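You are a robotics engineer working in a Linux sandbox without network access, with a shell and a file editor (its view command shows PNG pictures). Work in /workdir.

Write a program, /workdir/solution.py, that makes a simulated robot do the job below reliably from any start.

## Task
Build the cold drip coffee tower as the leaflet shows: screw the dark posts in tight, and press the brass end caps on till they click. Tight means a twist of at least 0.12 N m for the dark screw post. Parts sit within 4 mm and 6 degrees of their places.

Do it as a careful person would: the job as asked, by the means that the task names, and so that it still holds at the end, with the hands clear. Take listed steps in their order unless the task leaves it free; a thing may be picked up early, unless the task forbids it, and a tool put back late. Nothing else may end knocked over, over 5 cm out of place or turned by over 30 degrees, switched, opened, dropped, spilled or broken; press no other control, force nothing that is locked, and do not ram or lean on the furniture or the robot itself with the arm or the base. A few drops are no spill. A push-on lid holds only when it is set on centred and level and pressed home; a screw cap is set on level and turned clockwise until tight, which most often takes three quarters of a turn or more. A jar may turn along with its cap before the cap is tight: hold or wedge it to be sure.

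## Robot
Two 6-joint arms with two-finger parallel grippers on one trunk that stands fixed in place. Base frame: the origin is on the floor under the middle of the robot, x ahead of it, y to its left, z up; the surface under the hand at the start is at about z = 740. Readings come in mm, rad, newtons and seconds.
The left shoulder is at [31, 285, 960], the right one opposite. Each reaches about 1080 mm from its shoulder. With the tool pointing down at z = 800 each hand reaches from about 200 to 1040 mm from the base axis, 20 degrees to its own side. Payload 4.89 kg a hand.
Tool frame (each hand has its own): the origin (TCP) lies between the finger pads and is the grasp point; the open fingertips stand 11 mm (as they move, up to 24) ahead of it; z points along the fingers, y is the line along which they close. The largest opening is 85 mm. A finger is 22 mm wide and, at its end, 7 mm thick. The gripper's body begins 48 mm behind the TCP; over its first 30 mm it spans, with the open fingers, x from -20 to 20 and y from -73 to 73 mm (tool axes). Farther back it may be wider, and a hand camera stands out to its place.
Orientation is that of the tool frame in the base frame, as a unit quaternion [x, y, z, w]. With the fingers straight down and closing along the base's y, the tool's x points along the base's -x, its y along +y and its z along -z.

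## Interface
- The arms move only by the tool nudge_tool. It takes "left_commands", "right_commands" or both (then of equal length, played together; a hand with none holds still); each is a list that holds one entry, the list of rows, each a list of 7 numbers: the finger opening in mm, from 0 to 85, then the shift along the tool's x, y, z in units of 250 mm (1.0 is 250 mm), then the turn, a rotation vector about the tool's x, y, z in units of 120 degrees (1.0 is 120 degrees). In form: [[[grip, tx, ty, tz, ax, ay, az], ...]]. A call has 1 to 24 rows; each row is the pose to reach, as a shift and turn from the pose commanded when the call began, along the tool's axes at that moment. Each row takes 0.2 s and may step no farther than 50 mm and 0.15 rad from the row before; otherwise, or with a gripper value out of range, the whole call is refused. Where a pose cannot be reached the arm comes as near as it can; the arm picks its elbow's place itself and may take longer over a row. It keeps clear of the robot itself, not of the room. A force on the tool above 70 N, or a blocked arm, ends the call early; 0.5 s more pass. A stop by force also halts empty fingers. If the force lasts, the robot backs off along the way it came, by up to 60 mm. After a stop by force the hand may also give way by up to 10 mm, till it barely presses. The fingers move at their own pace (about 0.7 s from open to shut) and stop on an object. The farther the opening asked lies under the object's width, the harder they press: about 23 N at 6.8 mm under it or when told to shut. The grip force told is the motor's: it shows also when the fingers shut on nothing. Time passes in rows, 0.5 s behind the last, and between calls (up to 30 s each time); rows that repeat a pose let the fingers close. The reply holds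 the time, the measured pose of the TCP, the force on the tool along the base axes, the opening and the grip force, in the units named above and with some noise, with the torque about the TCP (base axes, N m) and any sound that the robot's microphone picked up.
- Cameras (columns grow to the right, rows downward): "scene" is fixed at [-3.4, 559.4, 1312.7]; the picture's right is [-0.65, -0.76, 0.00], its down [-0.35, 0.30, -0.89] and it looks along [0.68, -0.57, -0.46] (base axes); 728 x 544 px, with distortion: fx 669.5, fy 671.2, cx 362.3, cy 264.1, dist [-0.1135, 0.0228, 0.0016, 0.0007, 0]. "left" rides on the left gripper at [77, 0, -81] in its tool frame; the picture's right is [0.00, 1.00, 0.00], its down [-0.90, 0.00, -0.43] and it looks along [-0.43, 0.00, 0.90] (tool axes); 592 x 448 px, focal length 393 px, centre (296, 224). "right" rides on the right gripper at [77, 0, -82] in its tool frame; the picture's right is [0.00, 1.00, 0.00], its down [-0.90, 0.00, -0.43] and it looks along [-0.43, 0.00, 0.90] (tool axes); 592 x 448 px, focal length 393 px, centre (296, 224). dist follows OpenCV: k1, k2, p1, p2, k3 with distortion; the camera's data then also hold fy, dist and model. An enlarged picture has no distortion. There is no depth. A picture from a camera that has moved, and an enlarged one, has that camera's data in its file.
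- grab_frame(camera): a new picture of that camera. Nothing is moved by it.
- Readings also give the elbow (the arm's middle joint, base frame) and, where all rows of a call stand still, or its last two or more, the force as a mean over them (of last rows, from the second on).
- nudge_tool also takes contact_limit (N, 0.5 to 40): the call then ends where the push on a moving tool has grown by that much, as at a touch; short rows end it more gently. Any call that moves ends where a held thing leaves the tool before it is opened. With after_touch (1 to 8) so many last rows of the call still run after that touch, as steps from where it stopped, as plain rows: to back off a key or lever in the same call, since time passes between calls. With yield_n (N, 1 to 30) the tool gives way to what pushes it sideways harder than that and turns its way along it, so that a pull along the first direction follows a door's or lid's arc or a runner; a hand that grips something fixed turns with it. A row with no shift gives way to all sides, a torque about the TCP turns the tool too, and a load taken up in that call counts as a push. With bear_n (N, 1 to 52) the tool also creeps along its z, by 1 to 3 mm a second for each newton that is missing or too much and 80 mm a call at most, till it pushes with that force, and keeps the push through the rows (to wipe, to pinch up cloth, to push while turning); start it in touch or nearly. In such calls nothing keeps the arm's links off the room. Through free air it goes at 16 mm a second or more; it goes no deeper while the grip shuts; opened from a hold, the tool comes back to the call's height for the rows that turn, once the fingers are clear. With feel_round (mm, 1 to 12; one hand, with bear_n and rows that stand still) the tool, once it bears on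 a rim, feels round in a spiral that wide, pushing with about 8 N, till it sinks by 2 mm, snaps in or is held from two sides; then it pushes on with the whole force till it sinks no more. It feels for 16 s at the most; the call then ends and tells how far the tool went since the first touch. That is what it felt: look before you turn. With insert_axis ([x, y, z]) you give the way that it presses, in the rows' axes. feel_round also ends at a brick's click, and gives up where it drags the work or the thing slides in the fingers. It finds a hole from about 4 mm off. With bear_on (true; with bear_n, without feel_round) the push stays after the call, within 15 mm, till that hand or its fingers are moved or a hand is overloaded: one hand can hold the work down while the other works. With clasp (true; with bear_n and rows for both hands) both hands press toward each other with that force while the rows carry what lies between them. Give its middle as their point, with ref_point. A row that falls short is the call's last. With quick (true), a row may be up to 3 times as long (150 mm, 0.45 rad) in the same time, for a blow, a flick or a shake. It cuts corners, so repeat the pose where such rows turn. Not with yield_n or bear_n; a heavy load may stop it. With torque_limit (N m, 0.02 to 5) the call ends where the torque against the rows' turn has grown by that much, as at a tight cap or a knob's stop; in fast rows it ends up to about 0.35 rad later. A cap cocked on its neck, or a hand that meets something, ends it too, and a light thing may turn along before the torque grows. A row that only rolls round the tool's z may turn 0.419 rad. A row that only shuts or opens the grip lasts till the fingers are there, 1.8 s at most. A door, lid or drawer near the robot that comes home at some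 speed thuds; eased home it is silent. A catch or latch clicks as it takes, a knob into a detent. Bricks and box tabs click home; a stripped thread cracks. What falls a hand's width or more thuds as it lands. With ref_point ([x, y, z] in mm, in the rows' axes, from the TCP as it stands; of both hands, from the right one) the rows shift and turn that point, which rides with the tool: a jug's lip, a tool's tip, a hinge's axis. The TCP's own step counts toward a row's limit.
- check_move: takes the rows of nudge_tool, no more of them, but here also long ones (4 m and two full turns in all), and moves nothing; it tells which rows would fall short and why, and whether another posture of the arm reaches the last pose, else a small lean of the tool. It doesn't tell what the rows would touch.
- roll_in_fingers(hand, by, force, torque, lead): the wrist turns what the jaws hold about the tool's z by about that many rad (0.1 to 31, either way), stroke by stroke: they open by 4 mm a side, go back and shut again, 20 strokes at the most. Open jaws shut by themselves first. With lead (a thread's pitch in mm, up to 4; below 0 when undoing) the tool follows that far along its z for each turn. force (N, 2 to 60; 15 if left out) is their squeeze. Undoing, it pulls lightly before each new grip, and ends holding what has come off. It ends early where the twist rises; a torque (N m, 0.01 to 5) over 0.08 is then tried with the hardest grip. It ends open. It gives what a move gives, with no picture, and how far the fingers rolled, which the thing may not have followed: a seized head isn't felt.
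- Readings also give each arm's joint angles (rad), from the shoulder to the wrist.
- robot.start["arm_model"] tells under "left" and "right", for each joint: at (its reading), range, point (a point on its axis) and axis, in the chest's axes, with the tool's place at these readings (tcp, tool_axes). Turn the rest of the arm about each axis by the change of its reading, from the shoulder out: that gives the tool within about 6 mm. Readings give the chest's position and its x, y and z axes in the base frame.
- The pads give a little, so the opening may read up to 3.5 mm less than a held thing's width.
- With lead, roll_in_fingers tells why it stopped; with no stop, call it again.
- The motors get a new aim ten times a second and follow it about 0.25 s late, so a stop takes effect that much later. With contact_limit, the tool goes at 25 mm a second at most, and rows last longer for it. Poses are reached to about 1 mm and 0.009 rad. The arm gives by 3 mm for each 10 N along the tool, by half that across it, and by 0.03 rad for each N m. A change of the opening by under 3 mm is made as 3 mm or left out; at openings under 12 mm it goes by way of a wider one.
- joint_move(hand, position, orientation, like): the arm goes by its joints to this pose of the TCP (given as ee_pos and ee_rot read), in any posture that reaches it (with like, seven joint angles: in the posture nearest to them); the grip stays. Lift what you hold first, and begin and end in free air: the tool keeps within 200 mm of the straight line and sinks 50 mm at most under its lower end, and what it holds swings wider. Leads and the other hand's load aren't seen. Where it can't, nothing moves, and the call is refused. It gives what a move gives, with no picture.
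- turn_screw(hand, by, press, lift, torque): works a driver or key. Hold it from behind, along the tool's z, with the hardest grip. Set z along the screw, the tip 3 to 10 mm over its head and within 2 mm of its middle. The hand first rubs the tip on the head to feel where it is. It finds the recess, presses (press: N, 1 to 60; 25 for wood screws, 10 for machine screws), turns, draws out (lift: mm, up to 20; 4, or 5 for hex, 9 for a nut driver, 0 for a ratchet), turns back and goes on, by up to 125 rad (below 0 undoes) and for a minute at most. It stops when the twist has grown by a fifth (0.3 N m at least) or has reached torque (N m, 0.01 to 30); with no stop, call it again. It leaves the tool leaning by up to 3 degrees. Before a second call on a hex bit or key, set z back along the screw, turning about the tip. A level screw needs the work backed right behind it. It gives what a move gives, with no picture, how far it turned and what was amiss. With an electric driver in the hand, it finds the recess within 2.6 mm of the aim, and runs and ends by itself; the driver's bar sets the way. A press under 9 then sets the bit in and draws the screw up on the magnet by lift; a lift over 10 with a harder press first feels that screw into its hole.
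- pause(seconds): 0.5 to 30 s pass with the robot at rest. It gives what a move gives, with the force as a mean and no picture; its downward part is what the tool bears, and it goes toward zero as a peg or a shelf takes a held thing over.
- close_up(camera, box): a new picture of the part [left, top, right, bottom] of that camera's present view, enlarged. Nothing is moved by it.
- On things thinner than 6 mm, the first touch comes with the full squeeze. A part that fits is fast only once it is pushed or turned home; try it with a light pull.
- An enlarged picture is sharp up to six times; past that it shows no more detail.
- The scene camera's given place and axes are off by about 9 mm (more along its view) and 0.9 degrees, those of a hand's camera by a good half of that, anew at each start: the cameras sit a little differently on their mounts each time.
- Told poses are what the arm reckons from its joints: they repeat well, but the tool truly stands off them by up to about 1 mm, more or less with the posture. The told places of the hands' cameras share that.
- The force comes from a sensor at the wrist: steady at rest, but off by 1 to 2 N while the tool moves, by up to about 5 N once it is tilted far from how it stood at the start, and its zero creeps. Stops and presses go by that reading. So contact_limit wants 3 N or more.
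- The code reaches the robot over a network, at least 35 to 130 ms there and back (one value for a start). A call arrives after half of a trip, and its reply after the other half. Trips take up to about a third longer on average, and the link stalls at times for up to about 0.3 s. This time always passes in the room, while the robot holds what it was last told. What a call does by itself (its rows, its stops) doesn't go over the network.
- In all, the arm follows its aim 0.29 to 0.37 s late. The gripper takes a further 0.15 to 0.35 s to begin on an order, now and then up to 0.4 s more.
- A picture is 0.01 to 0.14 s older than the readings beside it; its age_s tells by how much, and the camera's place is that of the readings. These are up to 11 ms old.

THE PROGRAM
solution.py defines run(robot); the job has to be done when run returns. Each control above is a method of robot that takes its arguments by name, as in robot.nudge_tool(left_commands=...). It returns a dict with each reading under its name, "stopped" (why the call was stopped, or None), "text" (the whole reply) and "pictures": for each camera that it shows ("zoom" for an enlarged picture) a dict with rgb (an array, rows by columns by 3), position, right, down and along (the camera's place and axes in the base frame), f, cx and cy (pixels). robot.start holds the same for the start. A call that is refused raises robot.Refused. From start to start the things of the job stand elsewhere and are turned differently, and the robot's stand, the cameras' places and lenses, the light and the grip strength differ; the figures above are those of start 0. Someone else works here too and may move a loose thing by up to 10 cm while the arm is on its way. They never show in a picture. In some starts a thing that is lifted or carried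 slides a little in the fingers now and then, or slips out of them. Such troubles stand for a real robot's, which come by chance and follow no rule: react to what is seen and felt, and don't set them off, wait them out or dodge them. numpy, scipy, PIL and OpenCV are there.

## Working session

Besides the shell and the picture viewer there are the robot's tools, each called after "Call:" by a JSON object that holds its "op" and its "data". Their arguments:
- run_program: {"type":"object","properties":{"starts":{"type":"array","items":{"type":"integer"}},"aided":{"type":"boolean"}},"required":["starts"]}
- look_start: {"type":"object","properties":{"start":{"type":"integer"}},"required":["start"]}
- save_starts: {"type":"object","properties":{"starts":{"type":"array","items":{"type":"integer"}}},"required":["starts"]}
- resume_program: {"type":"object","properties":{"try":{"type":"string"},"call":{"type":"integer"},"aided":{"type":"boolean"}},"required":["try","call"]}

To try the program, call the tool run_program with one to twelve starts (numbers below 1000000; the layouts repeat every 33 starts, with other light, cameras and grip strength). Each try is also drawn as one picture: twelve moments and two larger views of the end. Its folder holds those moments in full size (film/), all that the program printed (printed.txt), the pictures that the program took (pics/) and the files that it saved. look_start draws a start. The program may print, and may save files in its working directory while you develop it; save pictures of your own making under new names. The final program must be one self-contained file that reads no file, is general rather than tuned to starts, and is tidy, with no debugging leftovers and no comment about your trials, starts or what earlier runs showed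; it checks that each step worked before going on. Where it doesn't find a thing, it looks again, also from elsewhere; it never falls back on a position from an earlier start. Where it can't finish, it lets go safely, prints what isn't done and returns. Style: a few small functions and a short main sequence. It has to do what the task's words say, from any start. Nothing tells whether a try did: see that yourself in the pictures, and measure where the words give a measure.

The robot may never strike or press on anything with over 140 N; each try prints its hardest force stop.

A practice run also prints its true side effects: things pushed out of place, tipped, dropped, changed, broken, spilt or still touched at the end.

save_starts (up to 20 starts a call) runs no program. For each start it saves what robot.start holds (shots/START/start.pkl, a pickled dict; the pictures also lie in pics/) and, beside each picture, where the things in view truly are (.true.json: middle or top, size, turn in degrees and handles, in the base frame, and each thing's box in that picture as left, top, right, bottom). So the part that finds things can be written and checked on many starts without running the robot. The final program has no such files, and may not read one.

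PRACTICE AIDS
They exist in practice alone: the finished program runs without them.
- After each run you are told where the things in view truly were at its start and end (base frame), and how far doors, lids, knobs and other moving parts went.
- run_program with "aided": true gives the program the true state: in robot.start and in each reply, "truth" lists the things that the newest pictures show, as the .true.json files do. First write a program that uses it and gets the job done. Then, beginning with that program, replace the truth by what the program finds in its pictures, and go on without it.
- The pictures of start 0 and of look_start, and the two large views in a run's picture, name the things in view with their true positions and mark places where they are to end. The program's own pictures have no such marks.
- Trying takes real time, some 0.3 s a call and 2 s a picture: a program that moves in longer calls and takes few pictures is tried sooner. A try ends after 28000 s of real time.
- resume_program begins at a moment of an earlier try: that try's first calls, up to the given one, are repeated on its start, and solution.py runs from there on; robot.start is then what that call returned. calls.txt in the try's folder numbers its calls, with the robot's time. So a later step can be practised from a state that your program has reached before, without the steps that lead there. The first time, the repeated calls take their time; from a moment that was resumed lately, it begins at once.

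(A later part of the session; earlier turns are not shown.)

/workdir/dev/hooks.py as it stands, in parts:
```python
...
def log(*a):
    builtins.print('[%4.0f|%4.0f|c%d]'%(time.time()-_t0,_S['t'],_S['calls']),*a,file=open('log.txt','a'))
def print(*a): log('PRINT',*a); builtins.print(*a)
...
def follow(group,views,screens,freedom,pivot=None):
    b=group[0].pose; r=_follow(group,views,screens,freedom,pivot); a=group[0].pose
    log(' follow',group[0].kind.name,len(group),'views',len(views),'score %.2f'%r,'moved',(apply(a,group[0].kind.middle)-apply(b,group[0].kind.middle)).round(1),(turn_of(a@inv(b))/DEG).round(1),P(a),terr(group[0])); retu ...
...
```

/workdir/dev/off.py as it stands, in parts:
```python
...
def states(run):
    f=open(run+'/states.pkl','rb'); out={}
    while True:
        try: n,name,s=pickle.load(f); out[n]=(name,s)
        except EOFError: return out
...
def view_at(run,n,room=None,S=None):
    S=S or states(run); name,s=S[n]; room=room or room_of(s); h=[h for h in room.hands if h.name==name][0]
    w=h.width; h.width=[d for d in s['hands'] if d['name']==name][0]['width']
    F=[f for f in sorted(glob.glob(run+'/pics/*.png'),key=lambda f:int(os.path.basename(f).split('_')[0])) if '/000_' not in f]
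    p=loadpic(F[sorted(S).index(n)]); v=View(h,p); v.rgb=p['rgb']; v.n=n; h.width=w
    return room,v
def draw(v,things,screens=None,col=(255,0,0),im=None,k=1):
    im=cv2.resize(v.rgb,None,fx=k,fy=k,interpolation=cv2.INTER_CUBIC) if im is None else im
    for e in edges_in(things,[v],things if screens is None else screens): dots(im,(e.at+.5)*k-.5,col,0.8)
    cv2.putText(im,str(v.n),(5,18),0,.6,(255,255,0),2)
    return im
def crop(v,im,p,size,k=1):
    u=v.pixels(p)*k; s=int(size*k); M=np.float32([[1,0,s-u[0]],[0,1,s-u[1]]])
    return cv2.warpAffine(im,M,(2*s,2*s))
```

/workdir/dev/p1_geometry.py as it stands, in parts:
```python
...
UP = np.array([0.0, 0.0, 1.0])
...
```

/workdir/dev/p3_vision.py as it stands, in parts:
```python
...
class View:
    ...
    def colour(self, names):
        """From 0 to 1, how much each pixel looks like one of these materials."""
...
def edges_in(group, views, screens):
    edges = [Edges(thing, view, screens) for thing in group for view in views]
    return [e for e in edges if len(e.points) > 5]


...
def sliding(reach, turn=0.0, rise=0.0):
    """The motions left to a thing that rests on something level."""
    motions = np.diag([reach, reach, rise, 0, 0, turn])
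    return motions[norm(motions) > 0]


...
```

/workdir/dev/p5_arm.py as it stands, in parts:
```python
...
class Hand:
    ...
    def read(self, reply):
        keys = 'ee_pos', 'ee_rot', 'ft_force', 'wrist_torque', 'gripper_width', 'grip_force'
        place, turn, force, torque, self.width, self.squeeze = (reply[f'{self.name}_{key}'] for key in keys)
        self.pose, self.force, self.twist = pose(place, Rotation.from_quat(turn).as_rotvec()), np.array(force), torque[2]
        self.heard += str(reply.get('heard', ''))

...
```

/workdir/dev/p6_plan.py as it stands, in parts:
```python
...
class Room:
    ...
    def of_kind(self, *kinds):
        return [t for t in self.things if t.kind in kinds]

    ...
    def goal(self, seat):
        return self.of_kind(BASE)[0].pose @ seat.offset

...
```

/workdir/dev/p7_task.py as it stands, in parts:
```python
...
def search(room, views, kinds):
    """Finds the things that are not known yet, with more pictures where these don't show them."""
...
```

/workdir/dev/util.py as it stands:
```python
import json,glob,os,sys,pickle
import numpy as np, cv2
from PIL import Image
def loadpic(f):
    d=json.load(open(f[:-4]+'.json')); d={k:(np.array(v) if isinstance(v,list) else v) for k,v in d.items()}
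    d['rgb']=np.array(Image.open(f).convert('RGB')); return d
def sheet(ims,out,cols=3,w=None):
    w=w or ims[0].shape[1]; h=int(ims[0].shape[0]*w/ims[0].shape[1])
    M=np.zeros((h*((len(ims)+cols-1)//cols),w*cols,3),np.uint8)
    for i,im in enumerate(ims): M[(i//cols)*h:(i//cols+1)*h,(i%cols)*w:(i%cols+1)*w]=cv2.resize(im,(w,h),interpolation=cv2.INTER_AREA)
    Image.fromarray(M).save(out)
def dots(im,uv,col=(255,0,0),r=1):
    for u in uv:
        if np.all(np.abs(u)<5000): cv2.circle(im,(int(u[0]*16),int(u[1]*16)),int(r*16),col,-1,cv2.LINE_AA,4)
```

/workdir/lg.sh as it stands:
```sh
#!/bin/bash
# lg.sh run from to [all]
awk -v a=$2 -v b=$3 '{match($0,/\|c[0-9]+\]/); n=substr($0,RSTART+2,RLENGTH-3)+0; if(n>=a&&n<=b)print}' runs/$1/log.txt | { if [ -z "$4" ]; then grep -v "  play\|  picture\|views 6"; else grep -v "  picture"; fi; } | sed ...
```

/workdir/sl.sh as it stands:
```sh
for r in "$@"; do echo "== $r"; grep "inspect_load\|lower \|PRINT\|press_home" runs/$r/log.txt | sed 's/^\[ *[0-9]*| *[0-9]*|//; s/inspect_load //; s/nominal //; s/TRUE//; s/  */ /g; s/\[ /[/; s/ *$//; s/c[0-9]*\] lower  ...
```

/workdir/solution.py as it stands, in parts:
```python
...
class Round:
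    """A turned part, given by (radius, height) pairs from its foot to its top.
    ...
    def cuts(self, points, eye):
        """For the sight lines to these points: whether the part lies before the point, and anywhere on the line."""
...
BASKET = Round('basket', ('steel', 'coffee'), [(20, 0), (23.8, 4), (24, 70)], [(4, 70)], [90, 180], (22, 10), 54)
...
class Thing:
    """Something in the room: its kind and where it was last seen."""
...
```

View /workdir/pics/v.png

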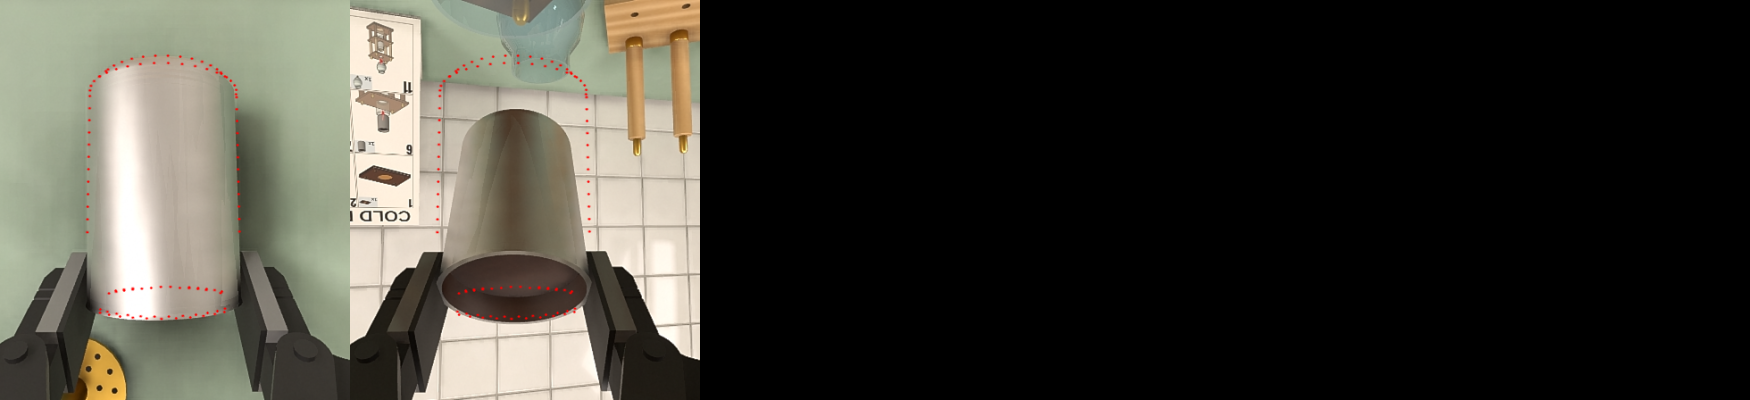

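```bash
cd /workdir; ./sl.sh 020_start19 020_start31 020_start14 | cut -c1-1500
```

```text
== 020_start19
c72] dark post slid 0.0 H -0.8 |127 dark post slid 0.0 H -0.1 |200 dark post slid 0.0 [0.5 -0.9 0.1] t0 H -0.4 |261 dark post slid 0.0 [0.7 0.2 -0.6] t0 H 0.0 |314 carafe slid -1.0 [-0.3 0.7 0.3] t1 H 0.7 |338 plate slid 0.0 [-0.4 0.5 -0.1] t0 H -0.1 |360 funnel slid 0.0 [-0.6 0.7 -0.1] t0 H 0.8 |383 basket slid 0.0 [-0.4 0.1 0.9] t0 H -0.2 |407 screen slid 0.0 [0.3 0.5 1. ] t0 H -0.3 |427 pale post slid 0.0 [-1.6 -0.2 0.1] t0 1.0s H 0.4 |452 pale post slid 0.0 [-0.5 0.1 -0.8] t0 H 0.4 |474 pale post slid 0.5 [0.3 0.2 -0.6] t1 1.1s H 0.2 |498 pale post slid 0.5 [0.5 -0.4 -0.4] t0 H 0.2 |522 plate slid 0.0 [0.8 0.3 0.7] t0 H -0.6 |543 cap slid 0.0 [-1.4 -0.4 0.6] t0 H 0.2 P True |568 cap slid 0.0 H 1.2 P True |592 cap slid 0.0 H 0.5 P True |617 cap slid 0.0 H 0.5 P True |643 globe slid 0.0 [-2.1 0.1 -0.2] t1 H 1.0 |667 lid slid 0.0 [-0.3 0.6 -0.5] t1 H 1.1 |676 PRINT The tower is built. 
== 020_start31
c70] funnel slid 0.0 [-0.4 0.3 -0.5] t0 H 2.3 |89 dark post slid 0.0 H -0.7 |170 dark post slid 0.0 H -0.3 |234 dark post slid 0.0 [-1.7 -0.6 1.2] t1 H -0.7 |292 dark post slid 0.0 [-2.9 -0.5 -0.2] t0 H 0.2 |374 carafe slid 0.0 [-1.5 0.5 -0.6] t1 H 0.2 |395 plate slid 0.0 [-0.2 -0.1 -1.6] t0 H 0.6 |415 funnel slid 0.0 [-1.5 0.9 -1.7] t1 H 0.9 |437 basket slid 0.0 [0.9 0.9 -0.3] t0 H 0.2 |459 screen slid 0.5 [-1.4 0.9 -0.8] t0 H -0.2 |479 pale post slid 1.0 [-1.3 -0.6 -0.5] t0 1.0s H -0.5 |504 pale post slid 0.5 [-1.2 -0.4 -0.5] t0 H -0.7 |527 pale post slid 1.5 [-2.6 0.4 0.2] t0 H -1.4 |552 pale post slid 0.0 [-2.5 0.4 -0.1] t0 1.0s H 0.2 |576 plate slid 0.0 [-0.6 -0. -1.2] t0 H -0.7 |597 cap slid 0.0 [0.2 -0.1 0.1] t0 H 0.1 P True |622 cap slid 0.0 H 0.5 P True |651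 cap slid -0.5 H 1.0 P True |675 cap slid -0.5 H 1.4 P True |703 globe slid 0.0 [-2. 0. -0.7] t0 H 0.5 |725 lid slid 0.5 [-0.5 0.2 -1.3] t0 H 0.3 |732 PRINT The tower is built. 
== 020_start14
c72] dark post slid 0.0 H 0.0 |123 dark post slid 0.0 H 0.3 |177 dark post slid 0.0 [-1. -0.8 -0.1] t0 H 0.2 |233 dark post slid 0.0 [1.3 0.8 -0.6] t1 H -0.5 |289 carafe slid 0.0 [0.6 -0. -0.5] t0 H 0.7 |312 plate slid 0.5 [-0. 0.1 0.4] t1 H 5.3 |319 plate slid 5.0 [-0.6 -0.5 -6.4] t1 H 0.7 |341 funnel slid 0.5 [-0.2 -0.1 -1.7] t0 H 0.8 |365 basket slid 0.0 [0.1 0.9 -0.5] t1 H -0.2 |387 screen slid 0.5 [-0.6 -0.2 -0.1] t0 H -0.8 |408 pale post slid 0.5 [-0.4 0.3 -1.2] t1 1.0s H -0.1 |432 pale post slid 0.0 [-0.8 -1.2 0.1] t1 1.0s H -0.2 |455 pale post slid 1.5 [-1.6 1.5 -0. ] t1 H -1.2 |474 pale post slid 0.0 [-0.9 1.1 0.4] t1 H 2.4 |501 plate slid 0.0 [0.2 0.6 -0.5] t0 H -0.8 |522 cap slid 0.0 H 0.2 P True |545 cap slid 0.0 [-0.5 -0.6 0.1] t0 H -0.1 P True |568 cap slid 0.0 H 0.6 P True |594 cap slid 0.0 H 0.3 P True |620 globe slid 0.0 [-1.2 0.4 0.1] t0 H -0.6 |644 lid slid 0.0 [-0.3 0.5 -0.5] t1 H -0.1 |651 PRINT The tower is built. 
```

```bash
cd /workdir && for r in runs/01[6-9]_* runs/020_*; do [ -f $r/log.txt ] && awk -v r=$(basename $r) '/best_plan/{bp=$0} /  play/{pp=p; p=$0} /slipped out/{sub(/.*best_plan /,"",bp); split(bp,a," "); x=p; sub(/.*play /,"",x); sub(/ err.*/,"",x); y=pp; sub(/.*play /,"",y); sub(/ err.*/,"",y); c=$0; match(c,/\|c[0-9]+\]/); printf "%s %s %s %s | %s -> %s\n", r, substr(c,RSTART+1,RLENGTH-2), a[1],a[2], y, x; want=1} /\] find /{if(want){z=$0; sub(/.*find /,"",z); print "      found", z; want=0}}' $r/log.txt; done | cut -c1-200
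```

```text
017_start1 c674 cap cost | r 4 {'contact_limit': 6} (689.3 -136.2 1068.0 y13 t9) -> r 7  (689.2 -136.2 1091.8 y13 t9)
      found cap (488.4 -835.4 751.2 y14.1 t90.3) 0.42 5.1s
018_start15 c398 basket cost | r 8  (893.2 -207.7 851.9 y-0 t15) -> r 16  (892.8 -207.4 974.5 y-0 t15)
      found basket (661.9 3.8 879.0 y-15.6 t0.0) 0.45 
018_start2 c494 cap cost | l 8  (706.2 470.8 805.7 y15 t15) -> l 23  (706.4 471.1 1053.2 y15 t15)
      found cap NONE 5.8s
019_start2 c360 screen cost | r 8  (616.2 -5.1 813.9 y30 t0) -> r 17  (617.4 -5.2 934.3 y30 t0)
      found screen (618.0 -11.0 740.0 y0.0 t0.0) 0.90 
019_start2 c576 pale post | r 20  (574.5 -54.1 908.5 y92 t15) -> r 20  (574.4 -54.1 1012.3 y25 t60)
      found pale post (806.1 -70.3 740.0 y0.0 t0.0) 0.49 21.7s
019_start4 c441 pale post | l 14  (814.2 185.8 1074.4 y-2 t-0) -> l 17  (769.7 132.8 1073.9 y-7 t-0)
      found pale post (786.8 152.1 760.0 y0.0 t0.0) 0.61 20.5s
019_start4 c579 cap cost | l 1  (516.5 353.8 771.3 y15 t-0) -> l 8  (515.5 353.4 795.8 y15 t-0)
      found cap (516.1 350.2 740.0 y0.0 t0.0) 0.81 
020_start20 c386 basket cost | r 8  (856.5 -411.2 851.7 y-15 t15) -> r 8  (856.4 -411.2 899.6 y-15 t15)
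      found basket (777.1 -409.3 764.4 y-118.4 t89.3) 0.70 4.0s
020_start20 c460 screen cost | r 1  (697.4 -488.8 779.6 y-15 t0) -> r 8  (697.4 -489.3 814.4 y-15 t0)
      found screen (697.8 -491.5 740.0 y0.0 t0.0) 0.91 1.1s
020_start23 c633 plate cost | r 1  (544.6 -262.7 774.7 y95 t0) -> r 8  (544.6 -262.5 810.2 y95 t0)
      found plate (587.6 -258.8 754.0 y-84.6 t0.0) 0.93 1.7s
020_start7 c320 funnel cost | r 1  (913.4 -289.2 802.7 y0 t15) -> r 10  (914.0 -288.9 847.9 y0 t15)
      found funnel (926.8 -302.0 743.3 y81.0 t51.8) 0.91 7.3s
020_start7 c550 cap cost | l 8  (706.2 432.2 805.3 y15 t15) -> l 17  (709.3 387.1 830.6 y12 t15)
      found cap (683.6 411.8 740.0 y0.0 t0.0) 0.63 
020_start8 c294 carafe cost | r 8  (903.8 -423.7 815.9 y0 t0) -> r 14  (903.9 -423.6 973.1 y0 t0)
      found carafe (937.5 -440.1 770.0 y-73.9 t88.6) 0.91 4.4s
```

```bash
cd /workdir && cat > dev/t_scores.py <<'E'
import re,sys,glob,collections
near=collections.defaultdict(list); conf=collections.defaultdict(list); tw=[]; carr=collections.defaultdict(list)
for r in sys.argv[1:]:
    L=open(r+'/log.txt').read().split('\n'); L=[l for l in L if '  play' not in l and '  picture' not in l]
    for i,l in enumerate(L):
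        m=re.search(r'\|c(\d+)\]  follow (.*?) (\d+) views 1 score (\S+)',l)
        if not m: continue
        c,k,n,s=m.groups(); s=float(s); tag='%s:%s'%(r.split('start')[1],c)
        if k=='base': tw.append((s,tag))
        elif 'follow base' in L[i-1] and '|c%s]'%c in L[i-1]:
            (carr if 'inspect_load' in L[i-2] else conf)[k].append((s,tag))
        else: near[k].append((s,tag))
def show(D):
    for k,v in D.items():
        v=sorted(v,key=lambda x:x[0] if x[0]==x[0] else -1); print('  %-10s n=%d med %.2f low:'%(k,len(v),v[len(v)//2][0]),' '.join('%.2f(%s)'%x for x in v[:7]))
print('near'); show(near); print('confirm'); show(conf); print('carrier'); show(carr); show({'tower':tw})
E
python dev/t_scores.py runs/019_start4 runs/020_*
```

```text
near
  dark post  n=36 med 0.71 low: 0.64(4:166) 0.64(19:190) 0.64(23:115) 0.66(22:283) 0.66(31:225) 0.66(8:62) 0.66(8:125)
  carafe     n=12 med 0.72 low: -0.15(22:395) 0.42(20:311) 0.63(23:274) 0.63(31:364) 0.66(22:441) 0.72(14:279) 0.72(7:271)
  plate      n=19 med 0.87 low: 0.39(23:628) 0.81(7:522) 0.82(4:532) 0.83(23:449) 0.83(7:294) 0.85(31:387) 0.86(14:303)
  funnel     n=12 med 0.88 low: 0.61(20:358) 0.73(31:406) 0.82(20:61) 0.83(7:366) 0.83(8:410) 0.84(31:61) 0.88(19:351)
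  basket     n=10 med 0.66 low: 0.53(23:490) 0.56(4:340) 0.60(14:355) 0.61(22:505) 0.63(8:434) 0.66(20:380) 0.67(19:373)
  screen     n=11 med 0.83 low: 0.72(20:650) 0.78(31:451) 0.80(22:529) 0.82(19:396) 0.83(20:505) 0.83(8:459) 0.84(20:455)
  pale post  n=33 med 0.72 low: 0.60(4:380) 0.62(4:486) 0.62(23:535) 0.63(23:602) 0.65(4:414) 0.65(23:580) 0.65(7:478)
  cap        n=38 med 0.83 low: 0.29(7:747) 0.34(7:797) 0.36(7:596) 0.36(7:697) 0.62(7:847) 0.70(7:646) 0.73(23:776)
  globe      n=7 med 0.65 low: 0.59(8:747) 0.60(22:772) 0.62(31:693) 0.65(19:633) 0.71(14:610) 0.76(23:800) 0.79(4:697)
  lid        n=7 med 0.79 low: 0.79(4:717) 0.79(19:655) 0.79(31:714) 0.79(8:770) 0.81(22:795) 0.81(23:821) 0.82(14:633)
confirm
  dark post  n=36 med 0.75 low: 0.50(31:356) 0.53(14:271) 0.56(19:297) 0.58(23:267) 0.59(4:266) 0.60(22:388) 0.61(20:303)
  carafe     n=9 med 0.48 low: 0.40(22:456) 0.46(23:291) 0.47(20:327) 0.47(8:378) 0.48(31:381) 0.50(7:288) 0.59(4:289)
  plate      n=17 med 0.79 low: 0.52(22:663) 0.70(4:546) 0.74(22:479) 0.76(14:507) 0.76(23:697) 0.77(31:582) 0.77(7:310)
  funnel     n=9 med 0.80 low: 0.68(14:349) 0.75(31:422) 0.76(7:382) 0.78(23:486) 0.80(19:368) 0.80(20:376) 0.84(22:500)
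  basket     n=9 med 0.57 low: 0.42(20:451) 0.49(23:509) 0.52(8:454) 0.55(14:372) 0.57(4:355) 0.59(19:392) 0.63(31:446)
  screen     n=9 med 0.76 low: 0.27(20:694) 0.71(8:478) 0.73(22:548) 0.75(14:395) 0.76(23:531) 0.78(31:465) 0.78(7:426)
  pale post  n=32 med 0.79 low: 0.66(7:473) 0.71(7:516) 0.72(14:461) 0.74(4:412) 0.74(4:504) 0.74(4:525) 0.74(19:482)
  cap        n=30 med 0.79 low: 0.70(14:579) 0.71(7:667) 0.73(4:645) 0.73(22:765) 0.74(23:793) 0.75(22:690) 0.75(31:686)
  globe      n=7 med 0.63 low: 0.56(19:651) 0.60(31:710) 0.63(22:791) 0.63(8:766) 0.72(14:628) 0.73(4:713) 0.73(23:816)
  lid        n=7 med 0.77 low: 0.71(23:839) 0.75(4:734) 0.77(14:650) 0.77(22:815) 0.82(19:675) 0.84(31:731) 0.84(8:788)
carrier
  funnel     n=9 med 0.79 low: 0.71(4:348) 0.72(23:500) 0.75(8:445) 0.78(19:383) 0.79(20:443) 0.80(7:396) 0.82(14:365)
  basket     n=27 med 0.52 low: 0.43(20:522) 0.43(20:533) 0.44(20:527) 0.45(20:661) 0.47(20:517) 0.47(20:540) 0.47(20:593)
  globe      n=7 med 0.66 low: 0.65(19:667) 0.65(22:807) 0.66(31:725) 0.66(8:782) 0.67(23:832) 0.68(14:644) 0.71(4:727)
  tower      n=445 med 0.73 low: nan(14:312) nan(14:319) nan(14:501) nan(19:338) nan(20:344) nan(22:472) nan(23:365)
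```

```bash
cd /workdir && ./lg.sh 020_start23 290 400 | head -30; grep "picture" runs/020_start23/log.txt | awk -F'picture' '{print $2}' | awk '$2>290 && $2<340' | tr '\n' ' '
```

```text
c291] follow base 5 0.60 moved [-0.2 -0.1 0. ] [0. 0. 0.1] (558.2 -50.6 740.0 y90.3 t0.0) TRUE[-0.2 -0.4 0. ] t0
c291] follow carafe 1 0.46 moved [2.4 0. 0. ] (560.8 -50.5 756.0 y90.3 t0.0) TRUE[-1.8 0.5 0. ] t0
c291] install DONE carafe (560.8 -50.5 756.0 y90.3 t0.0) 1.3s
c291] best_plan plate cost 0.3 left w42 hc0.0 from (586.6 -263.1 754.0 y94.6 t0.0) pick (545.7 -266.4 767.3 y-85 t0) lift 35 place (517.2 -50.9 878.3 y-90 t0) drop 55 stroke 0
c294] follow base 5 0.59 moved [-0.9 1.5 0. ] [ 0. 0. -0.2] (557.3 -49.1 740.0 y90.2 t0.0) TRUE[ 0.7 -1.9 0. ] t0
c298] follow plate 1 0.89 moved [-0.8 1.2 0. ] (585.8 -261.9 754.0 y94.6 t0.0) TRUE[ 0.2 -2.1 0. ] t0
c306] inspect_load plate slid 6.5 nominal TRUE[ 2.5 -1. -3.7] t0 
c306] follow base 5 0.56 moved [ 1.2 -0.5 0. ] [ 0. 0. -0.5] (558.5 -49.6 740.0 y89.7 t0.0) TRUE[-0.5 -1.4 0. ] t0
c311] lower high 18.1 
c313] inspect_load plate slid 6.5 nominal TRUE[ 2.6 -0.9 -3.7] t1 
c313] follow base 5 0.59 moved [ 1. -2.8 0. ] [0. 0. 0.2] (559.4 -52.4 740.0 y89.9 t0.0) TRUE[-1.4 1.4 0. ] t0
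c318] lower high 19.8 
c320] inspect_load plate slid 6.5 nominal TRUE[ 2.6 -1.1 -3.4] t0 
c320] follow base 5 0.66 moved [ 0.7 -2.1 0. ] [0. 0. 0.3] (560.2 -54.5 740.0 y90.2 t0.0) TRUE[-2.2 3.5 0. ] t0
c325] lower high 22.0 
c327] inspect_load plate slid 6.5 nominal TRUE[ 2.6 -0.9 -3.6] t0 
c327] follow base 5 0.61 moved [ 0.5 -1.9 0. ] [0. 0. 0.2] (560.7 -56.4 740.0 y90.4 t0.0) TRUE[-2.7 5.4 0. ] t0
c332] lower high 22.4 
c334] inspect_load plate slid 6.5 nominal TRUE[ 1.9 -1.5 -2.9] t1 
c334] follow base 5 0.59 moved [0.6 0.6 0. ] [ 0. 0. -0.4] (561.3 -55.8 740.0 y90.0 t0.0) TRUE[-3.3 4.8 0. ] t0
c339] lower high 22.3 
c341] inspect_load plate slid 6.5 nominal TRUE[ 2.4 -0.9 -3.7] t1 
c341] follow base 5 0.63 moved [ 0.1 -1.5 0. ] [0. 0. 0.2] (561.4 -57.3 740.0 y90.2 t0.0) TRUE[-3.4 6.3 0. ] t0
c344] lower high 22.1 
c346] inspect_load plate slid 6.5 nominal TRUE[ 1.9 -1.4 -3.9] t1 
c346] follow base 5 0.61 moved [-0.3 -0.3 0. ] [0. 0. 0.6] (561.1 -57.6 740.0 y90.8 t0.0) TRUE[-3.1 6.6 0. ] t0
c351] lower high 22.3 
c353] inspect_load plate slid 6.5 nominal TRUE[ 1.9 -1.8 -3.7] t1 
c353] follow base 5 0.61 moved [-1.7 2.6 0. ] [ 0. 0. -0.1] (559.4 -55.0 740.0 y90.8 t0.0) TRUE[-1.4 4. 0. ] t0
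c356] lower high 22.0 
 right 291  left 294  left 298  left 302  left 306  left 313  left 320  left 327  left 334 
```

```bash
cd /workdir && cat > dev/t_b.py <<'E'
exec(open('/workdir/dev/off.py').read())
run='runs/020_start23'; S=states(run); ims=[]
for n in (294,298,302,306,320,327):
    room,v=view_at(run,n,None,S); h=v.hand
    L=[Thing(h.load.kind,v.tool@h.load.pose)] if h.load else []
    ims.append(draw(v,room.things+L))
sheet(ims,'pics/v.png',3,592)
E
python dev/t_b.py
```

```text
(no output)
```

View /workdir/pics/v.png

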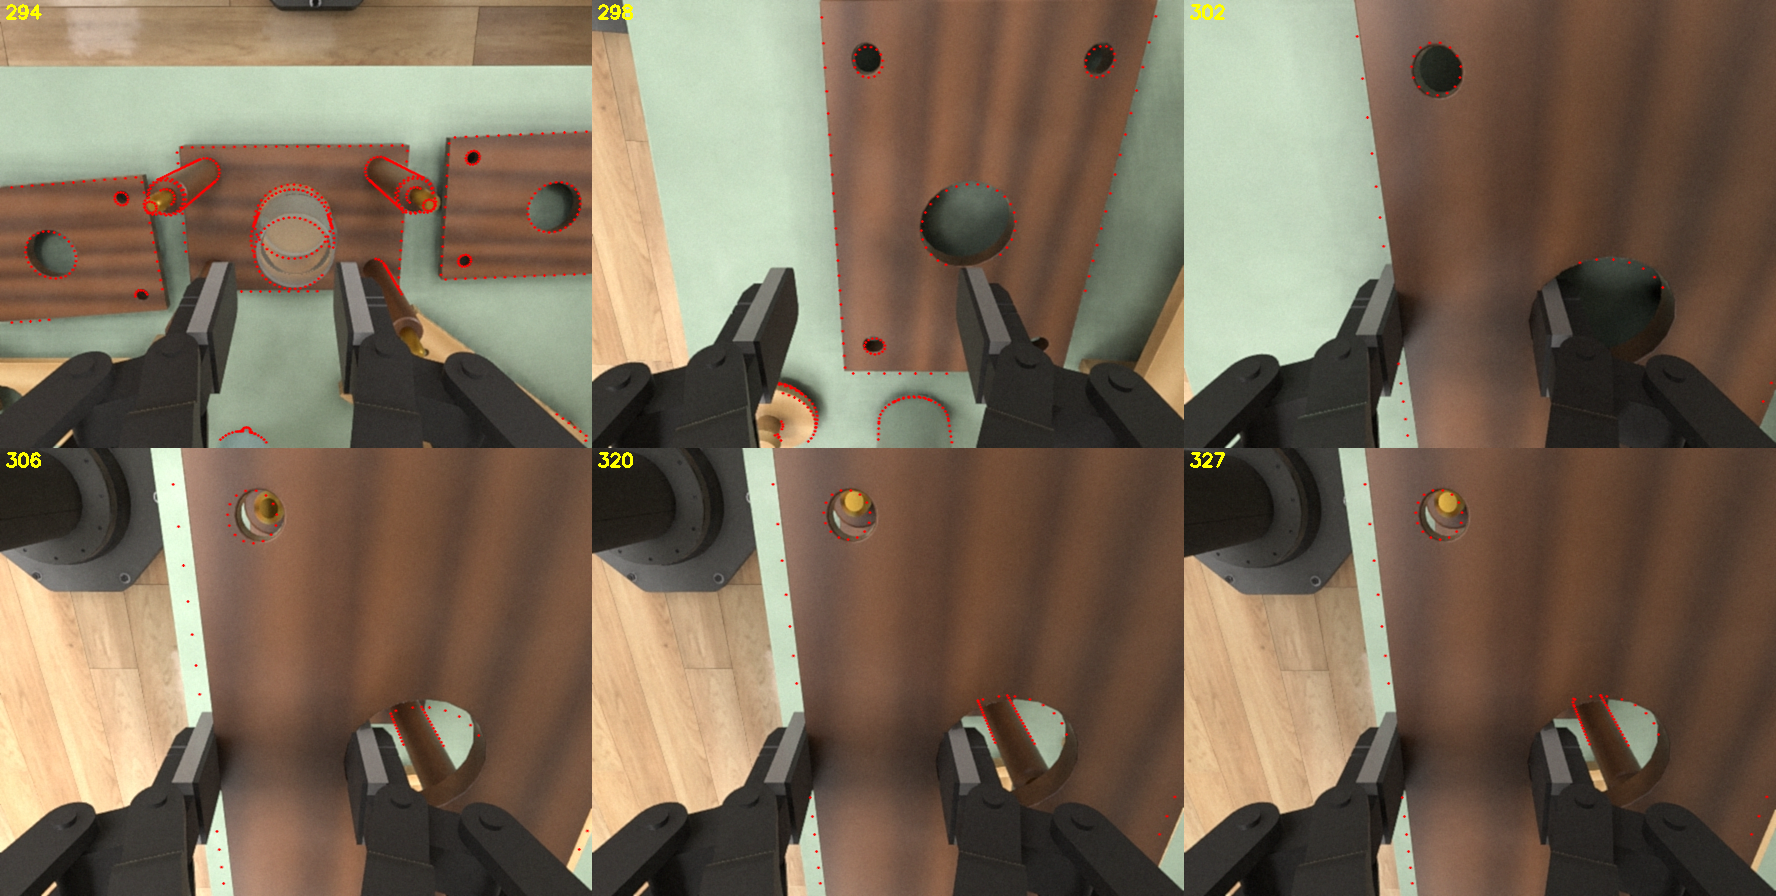

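```bash
cd /workdir && cat > dev/t_b.py <<'E'
exec(open('/workdir/dev/off.py').read())
old=Round.hides
def new(self,points,eye): return self.cuts(points,eye)[0]
for run,ns in (('020_start20',(451,517,522,661)),('020_start23',(509,)),('020_start8',(454,)),('020_start14',(372,)),('020_start19',(392,)),('020_start31',(446,))):
    S=states('runs/'+run)
    for n in ns:
        out=[]
        for H in (old,new):
            Round.hides=H
            room,v=view_at('runs/'+run,n,None,S); b=room.of_kind(BASKET)[0]
            b.pose=room.goal([s for s in room.seats if s.kind is BASKET][0])
            L=[Thing(v.hand.load.kind,v.tool@v.hand.load.pose)] if v.hand.load else []
            out.append('%.2f n=%d'%(follow([b],[v],room.things+L,sliding(4)),sum(len(e.at) for e in edges_in([b],[v],room.things+L))))
        print(run,n,out)
E
python dev/t_b.py; for r in 020_start19 020_start31 020_start8 020_start14; do echo $r; grep "find" runs/$r/log.txt | awk -F'|' '{print $3}' | awk '{c[$1]=c[$1]" "$3}END{for(k in c)print k,c[k]}' | cut -c1-200; done
```

```text
020_start20 451 ['0.40 n=150', '0.42 n=122']
020_start20 517 ['0.44 n=102', '0.45 n=86']
020_start20 522 ['0.47 n=103', '0.43 n=89']
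020_start20 661 ['0.38 n=108', '0.35 n=79']
020_start23 509 ['0.48 n=131', '0.50 n=104']
020_start8 454 ['0.55 n=132', '0.56 n=98']
020_start14 372 ['0.55 n=133', '0.55 n=96']
020_start19 392 ['0.59 n=132', '0.56 n=97']
020_start31 446 ['0.63 n=132', '0.58 n=96']
020_start19
c38]  leaflet rack dark pale dark pale dark pale dark pale stand basket carafe globe funnel lid screen cap cap cap cap
020_start31
c56]  funnel
c38]  leaflet rack dark pale dark pale dark pale dark pale stand basket carafe globe funnel lid screen cap cap cap cap
020_start8
c664]  globe cap
c333]  carafe globe
c56]  globe
c38]  leaflet rack dark pale dark pale dark pale dark pale stand basket carafe globe funnel lid screen cap cap cap cap
020_start14
c56]  dark globe
c38]  leaflet rack dark pale dark pale dark pale dark pale stand basket carafe globe funnel lid screen cap cap cap cap
```

```bash
cd /workdir && cat > dev/t_b.py <<'E'
exec(open('/workdir/dev/off.py').read())
ims=[]
for run,ns in (('020_start20',(451,517)),('020_start23',(509,)),('020_start8',(454,)),('020_start31',(446,))):
    S=states('runs/'+run)
    for n in ns:
        room,v=view_at('runs/'+run,n,None,S); b=room.of_kind(BASKET)[0]
        b.pose=room.goal([s for s in room.seats if s.kind is BASKET][0])
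        im=draw(v,[b],room.things); c=np.dstack([v.colour(('coffee',)),v.colour(('steel',)),v.colour(('glass',))])
        ims+=[np.vstack([crop(v,im,b.middle+UP*20,110),crop(v,(c*255).astype(np.uint8),b.middle+UP*20,110)])]
cv2.imwrite('pics/v.png',np.hstack(ims)[...,::-1])
E
python dev/t_b.py
```

```text
(no output)
```

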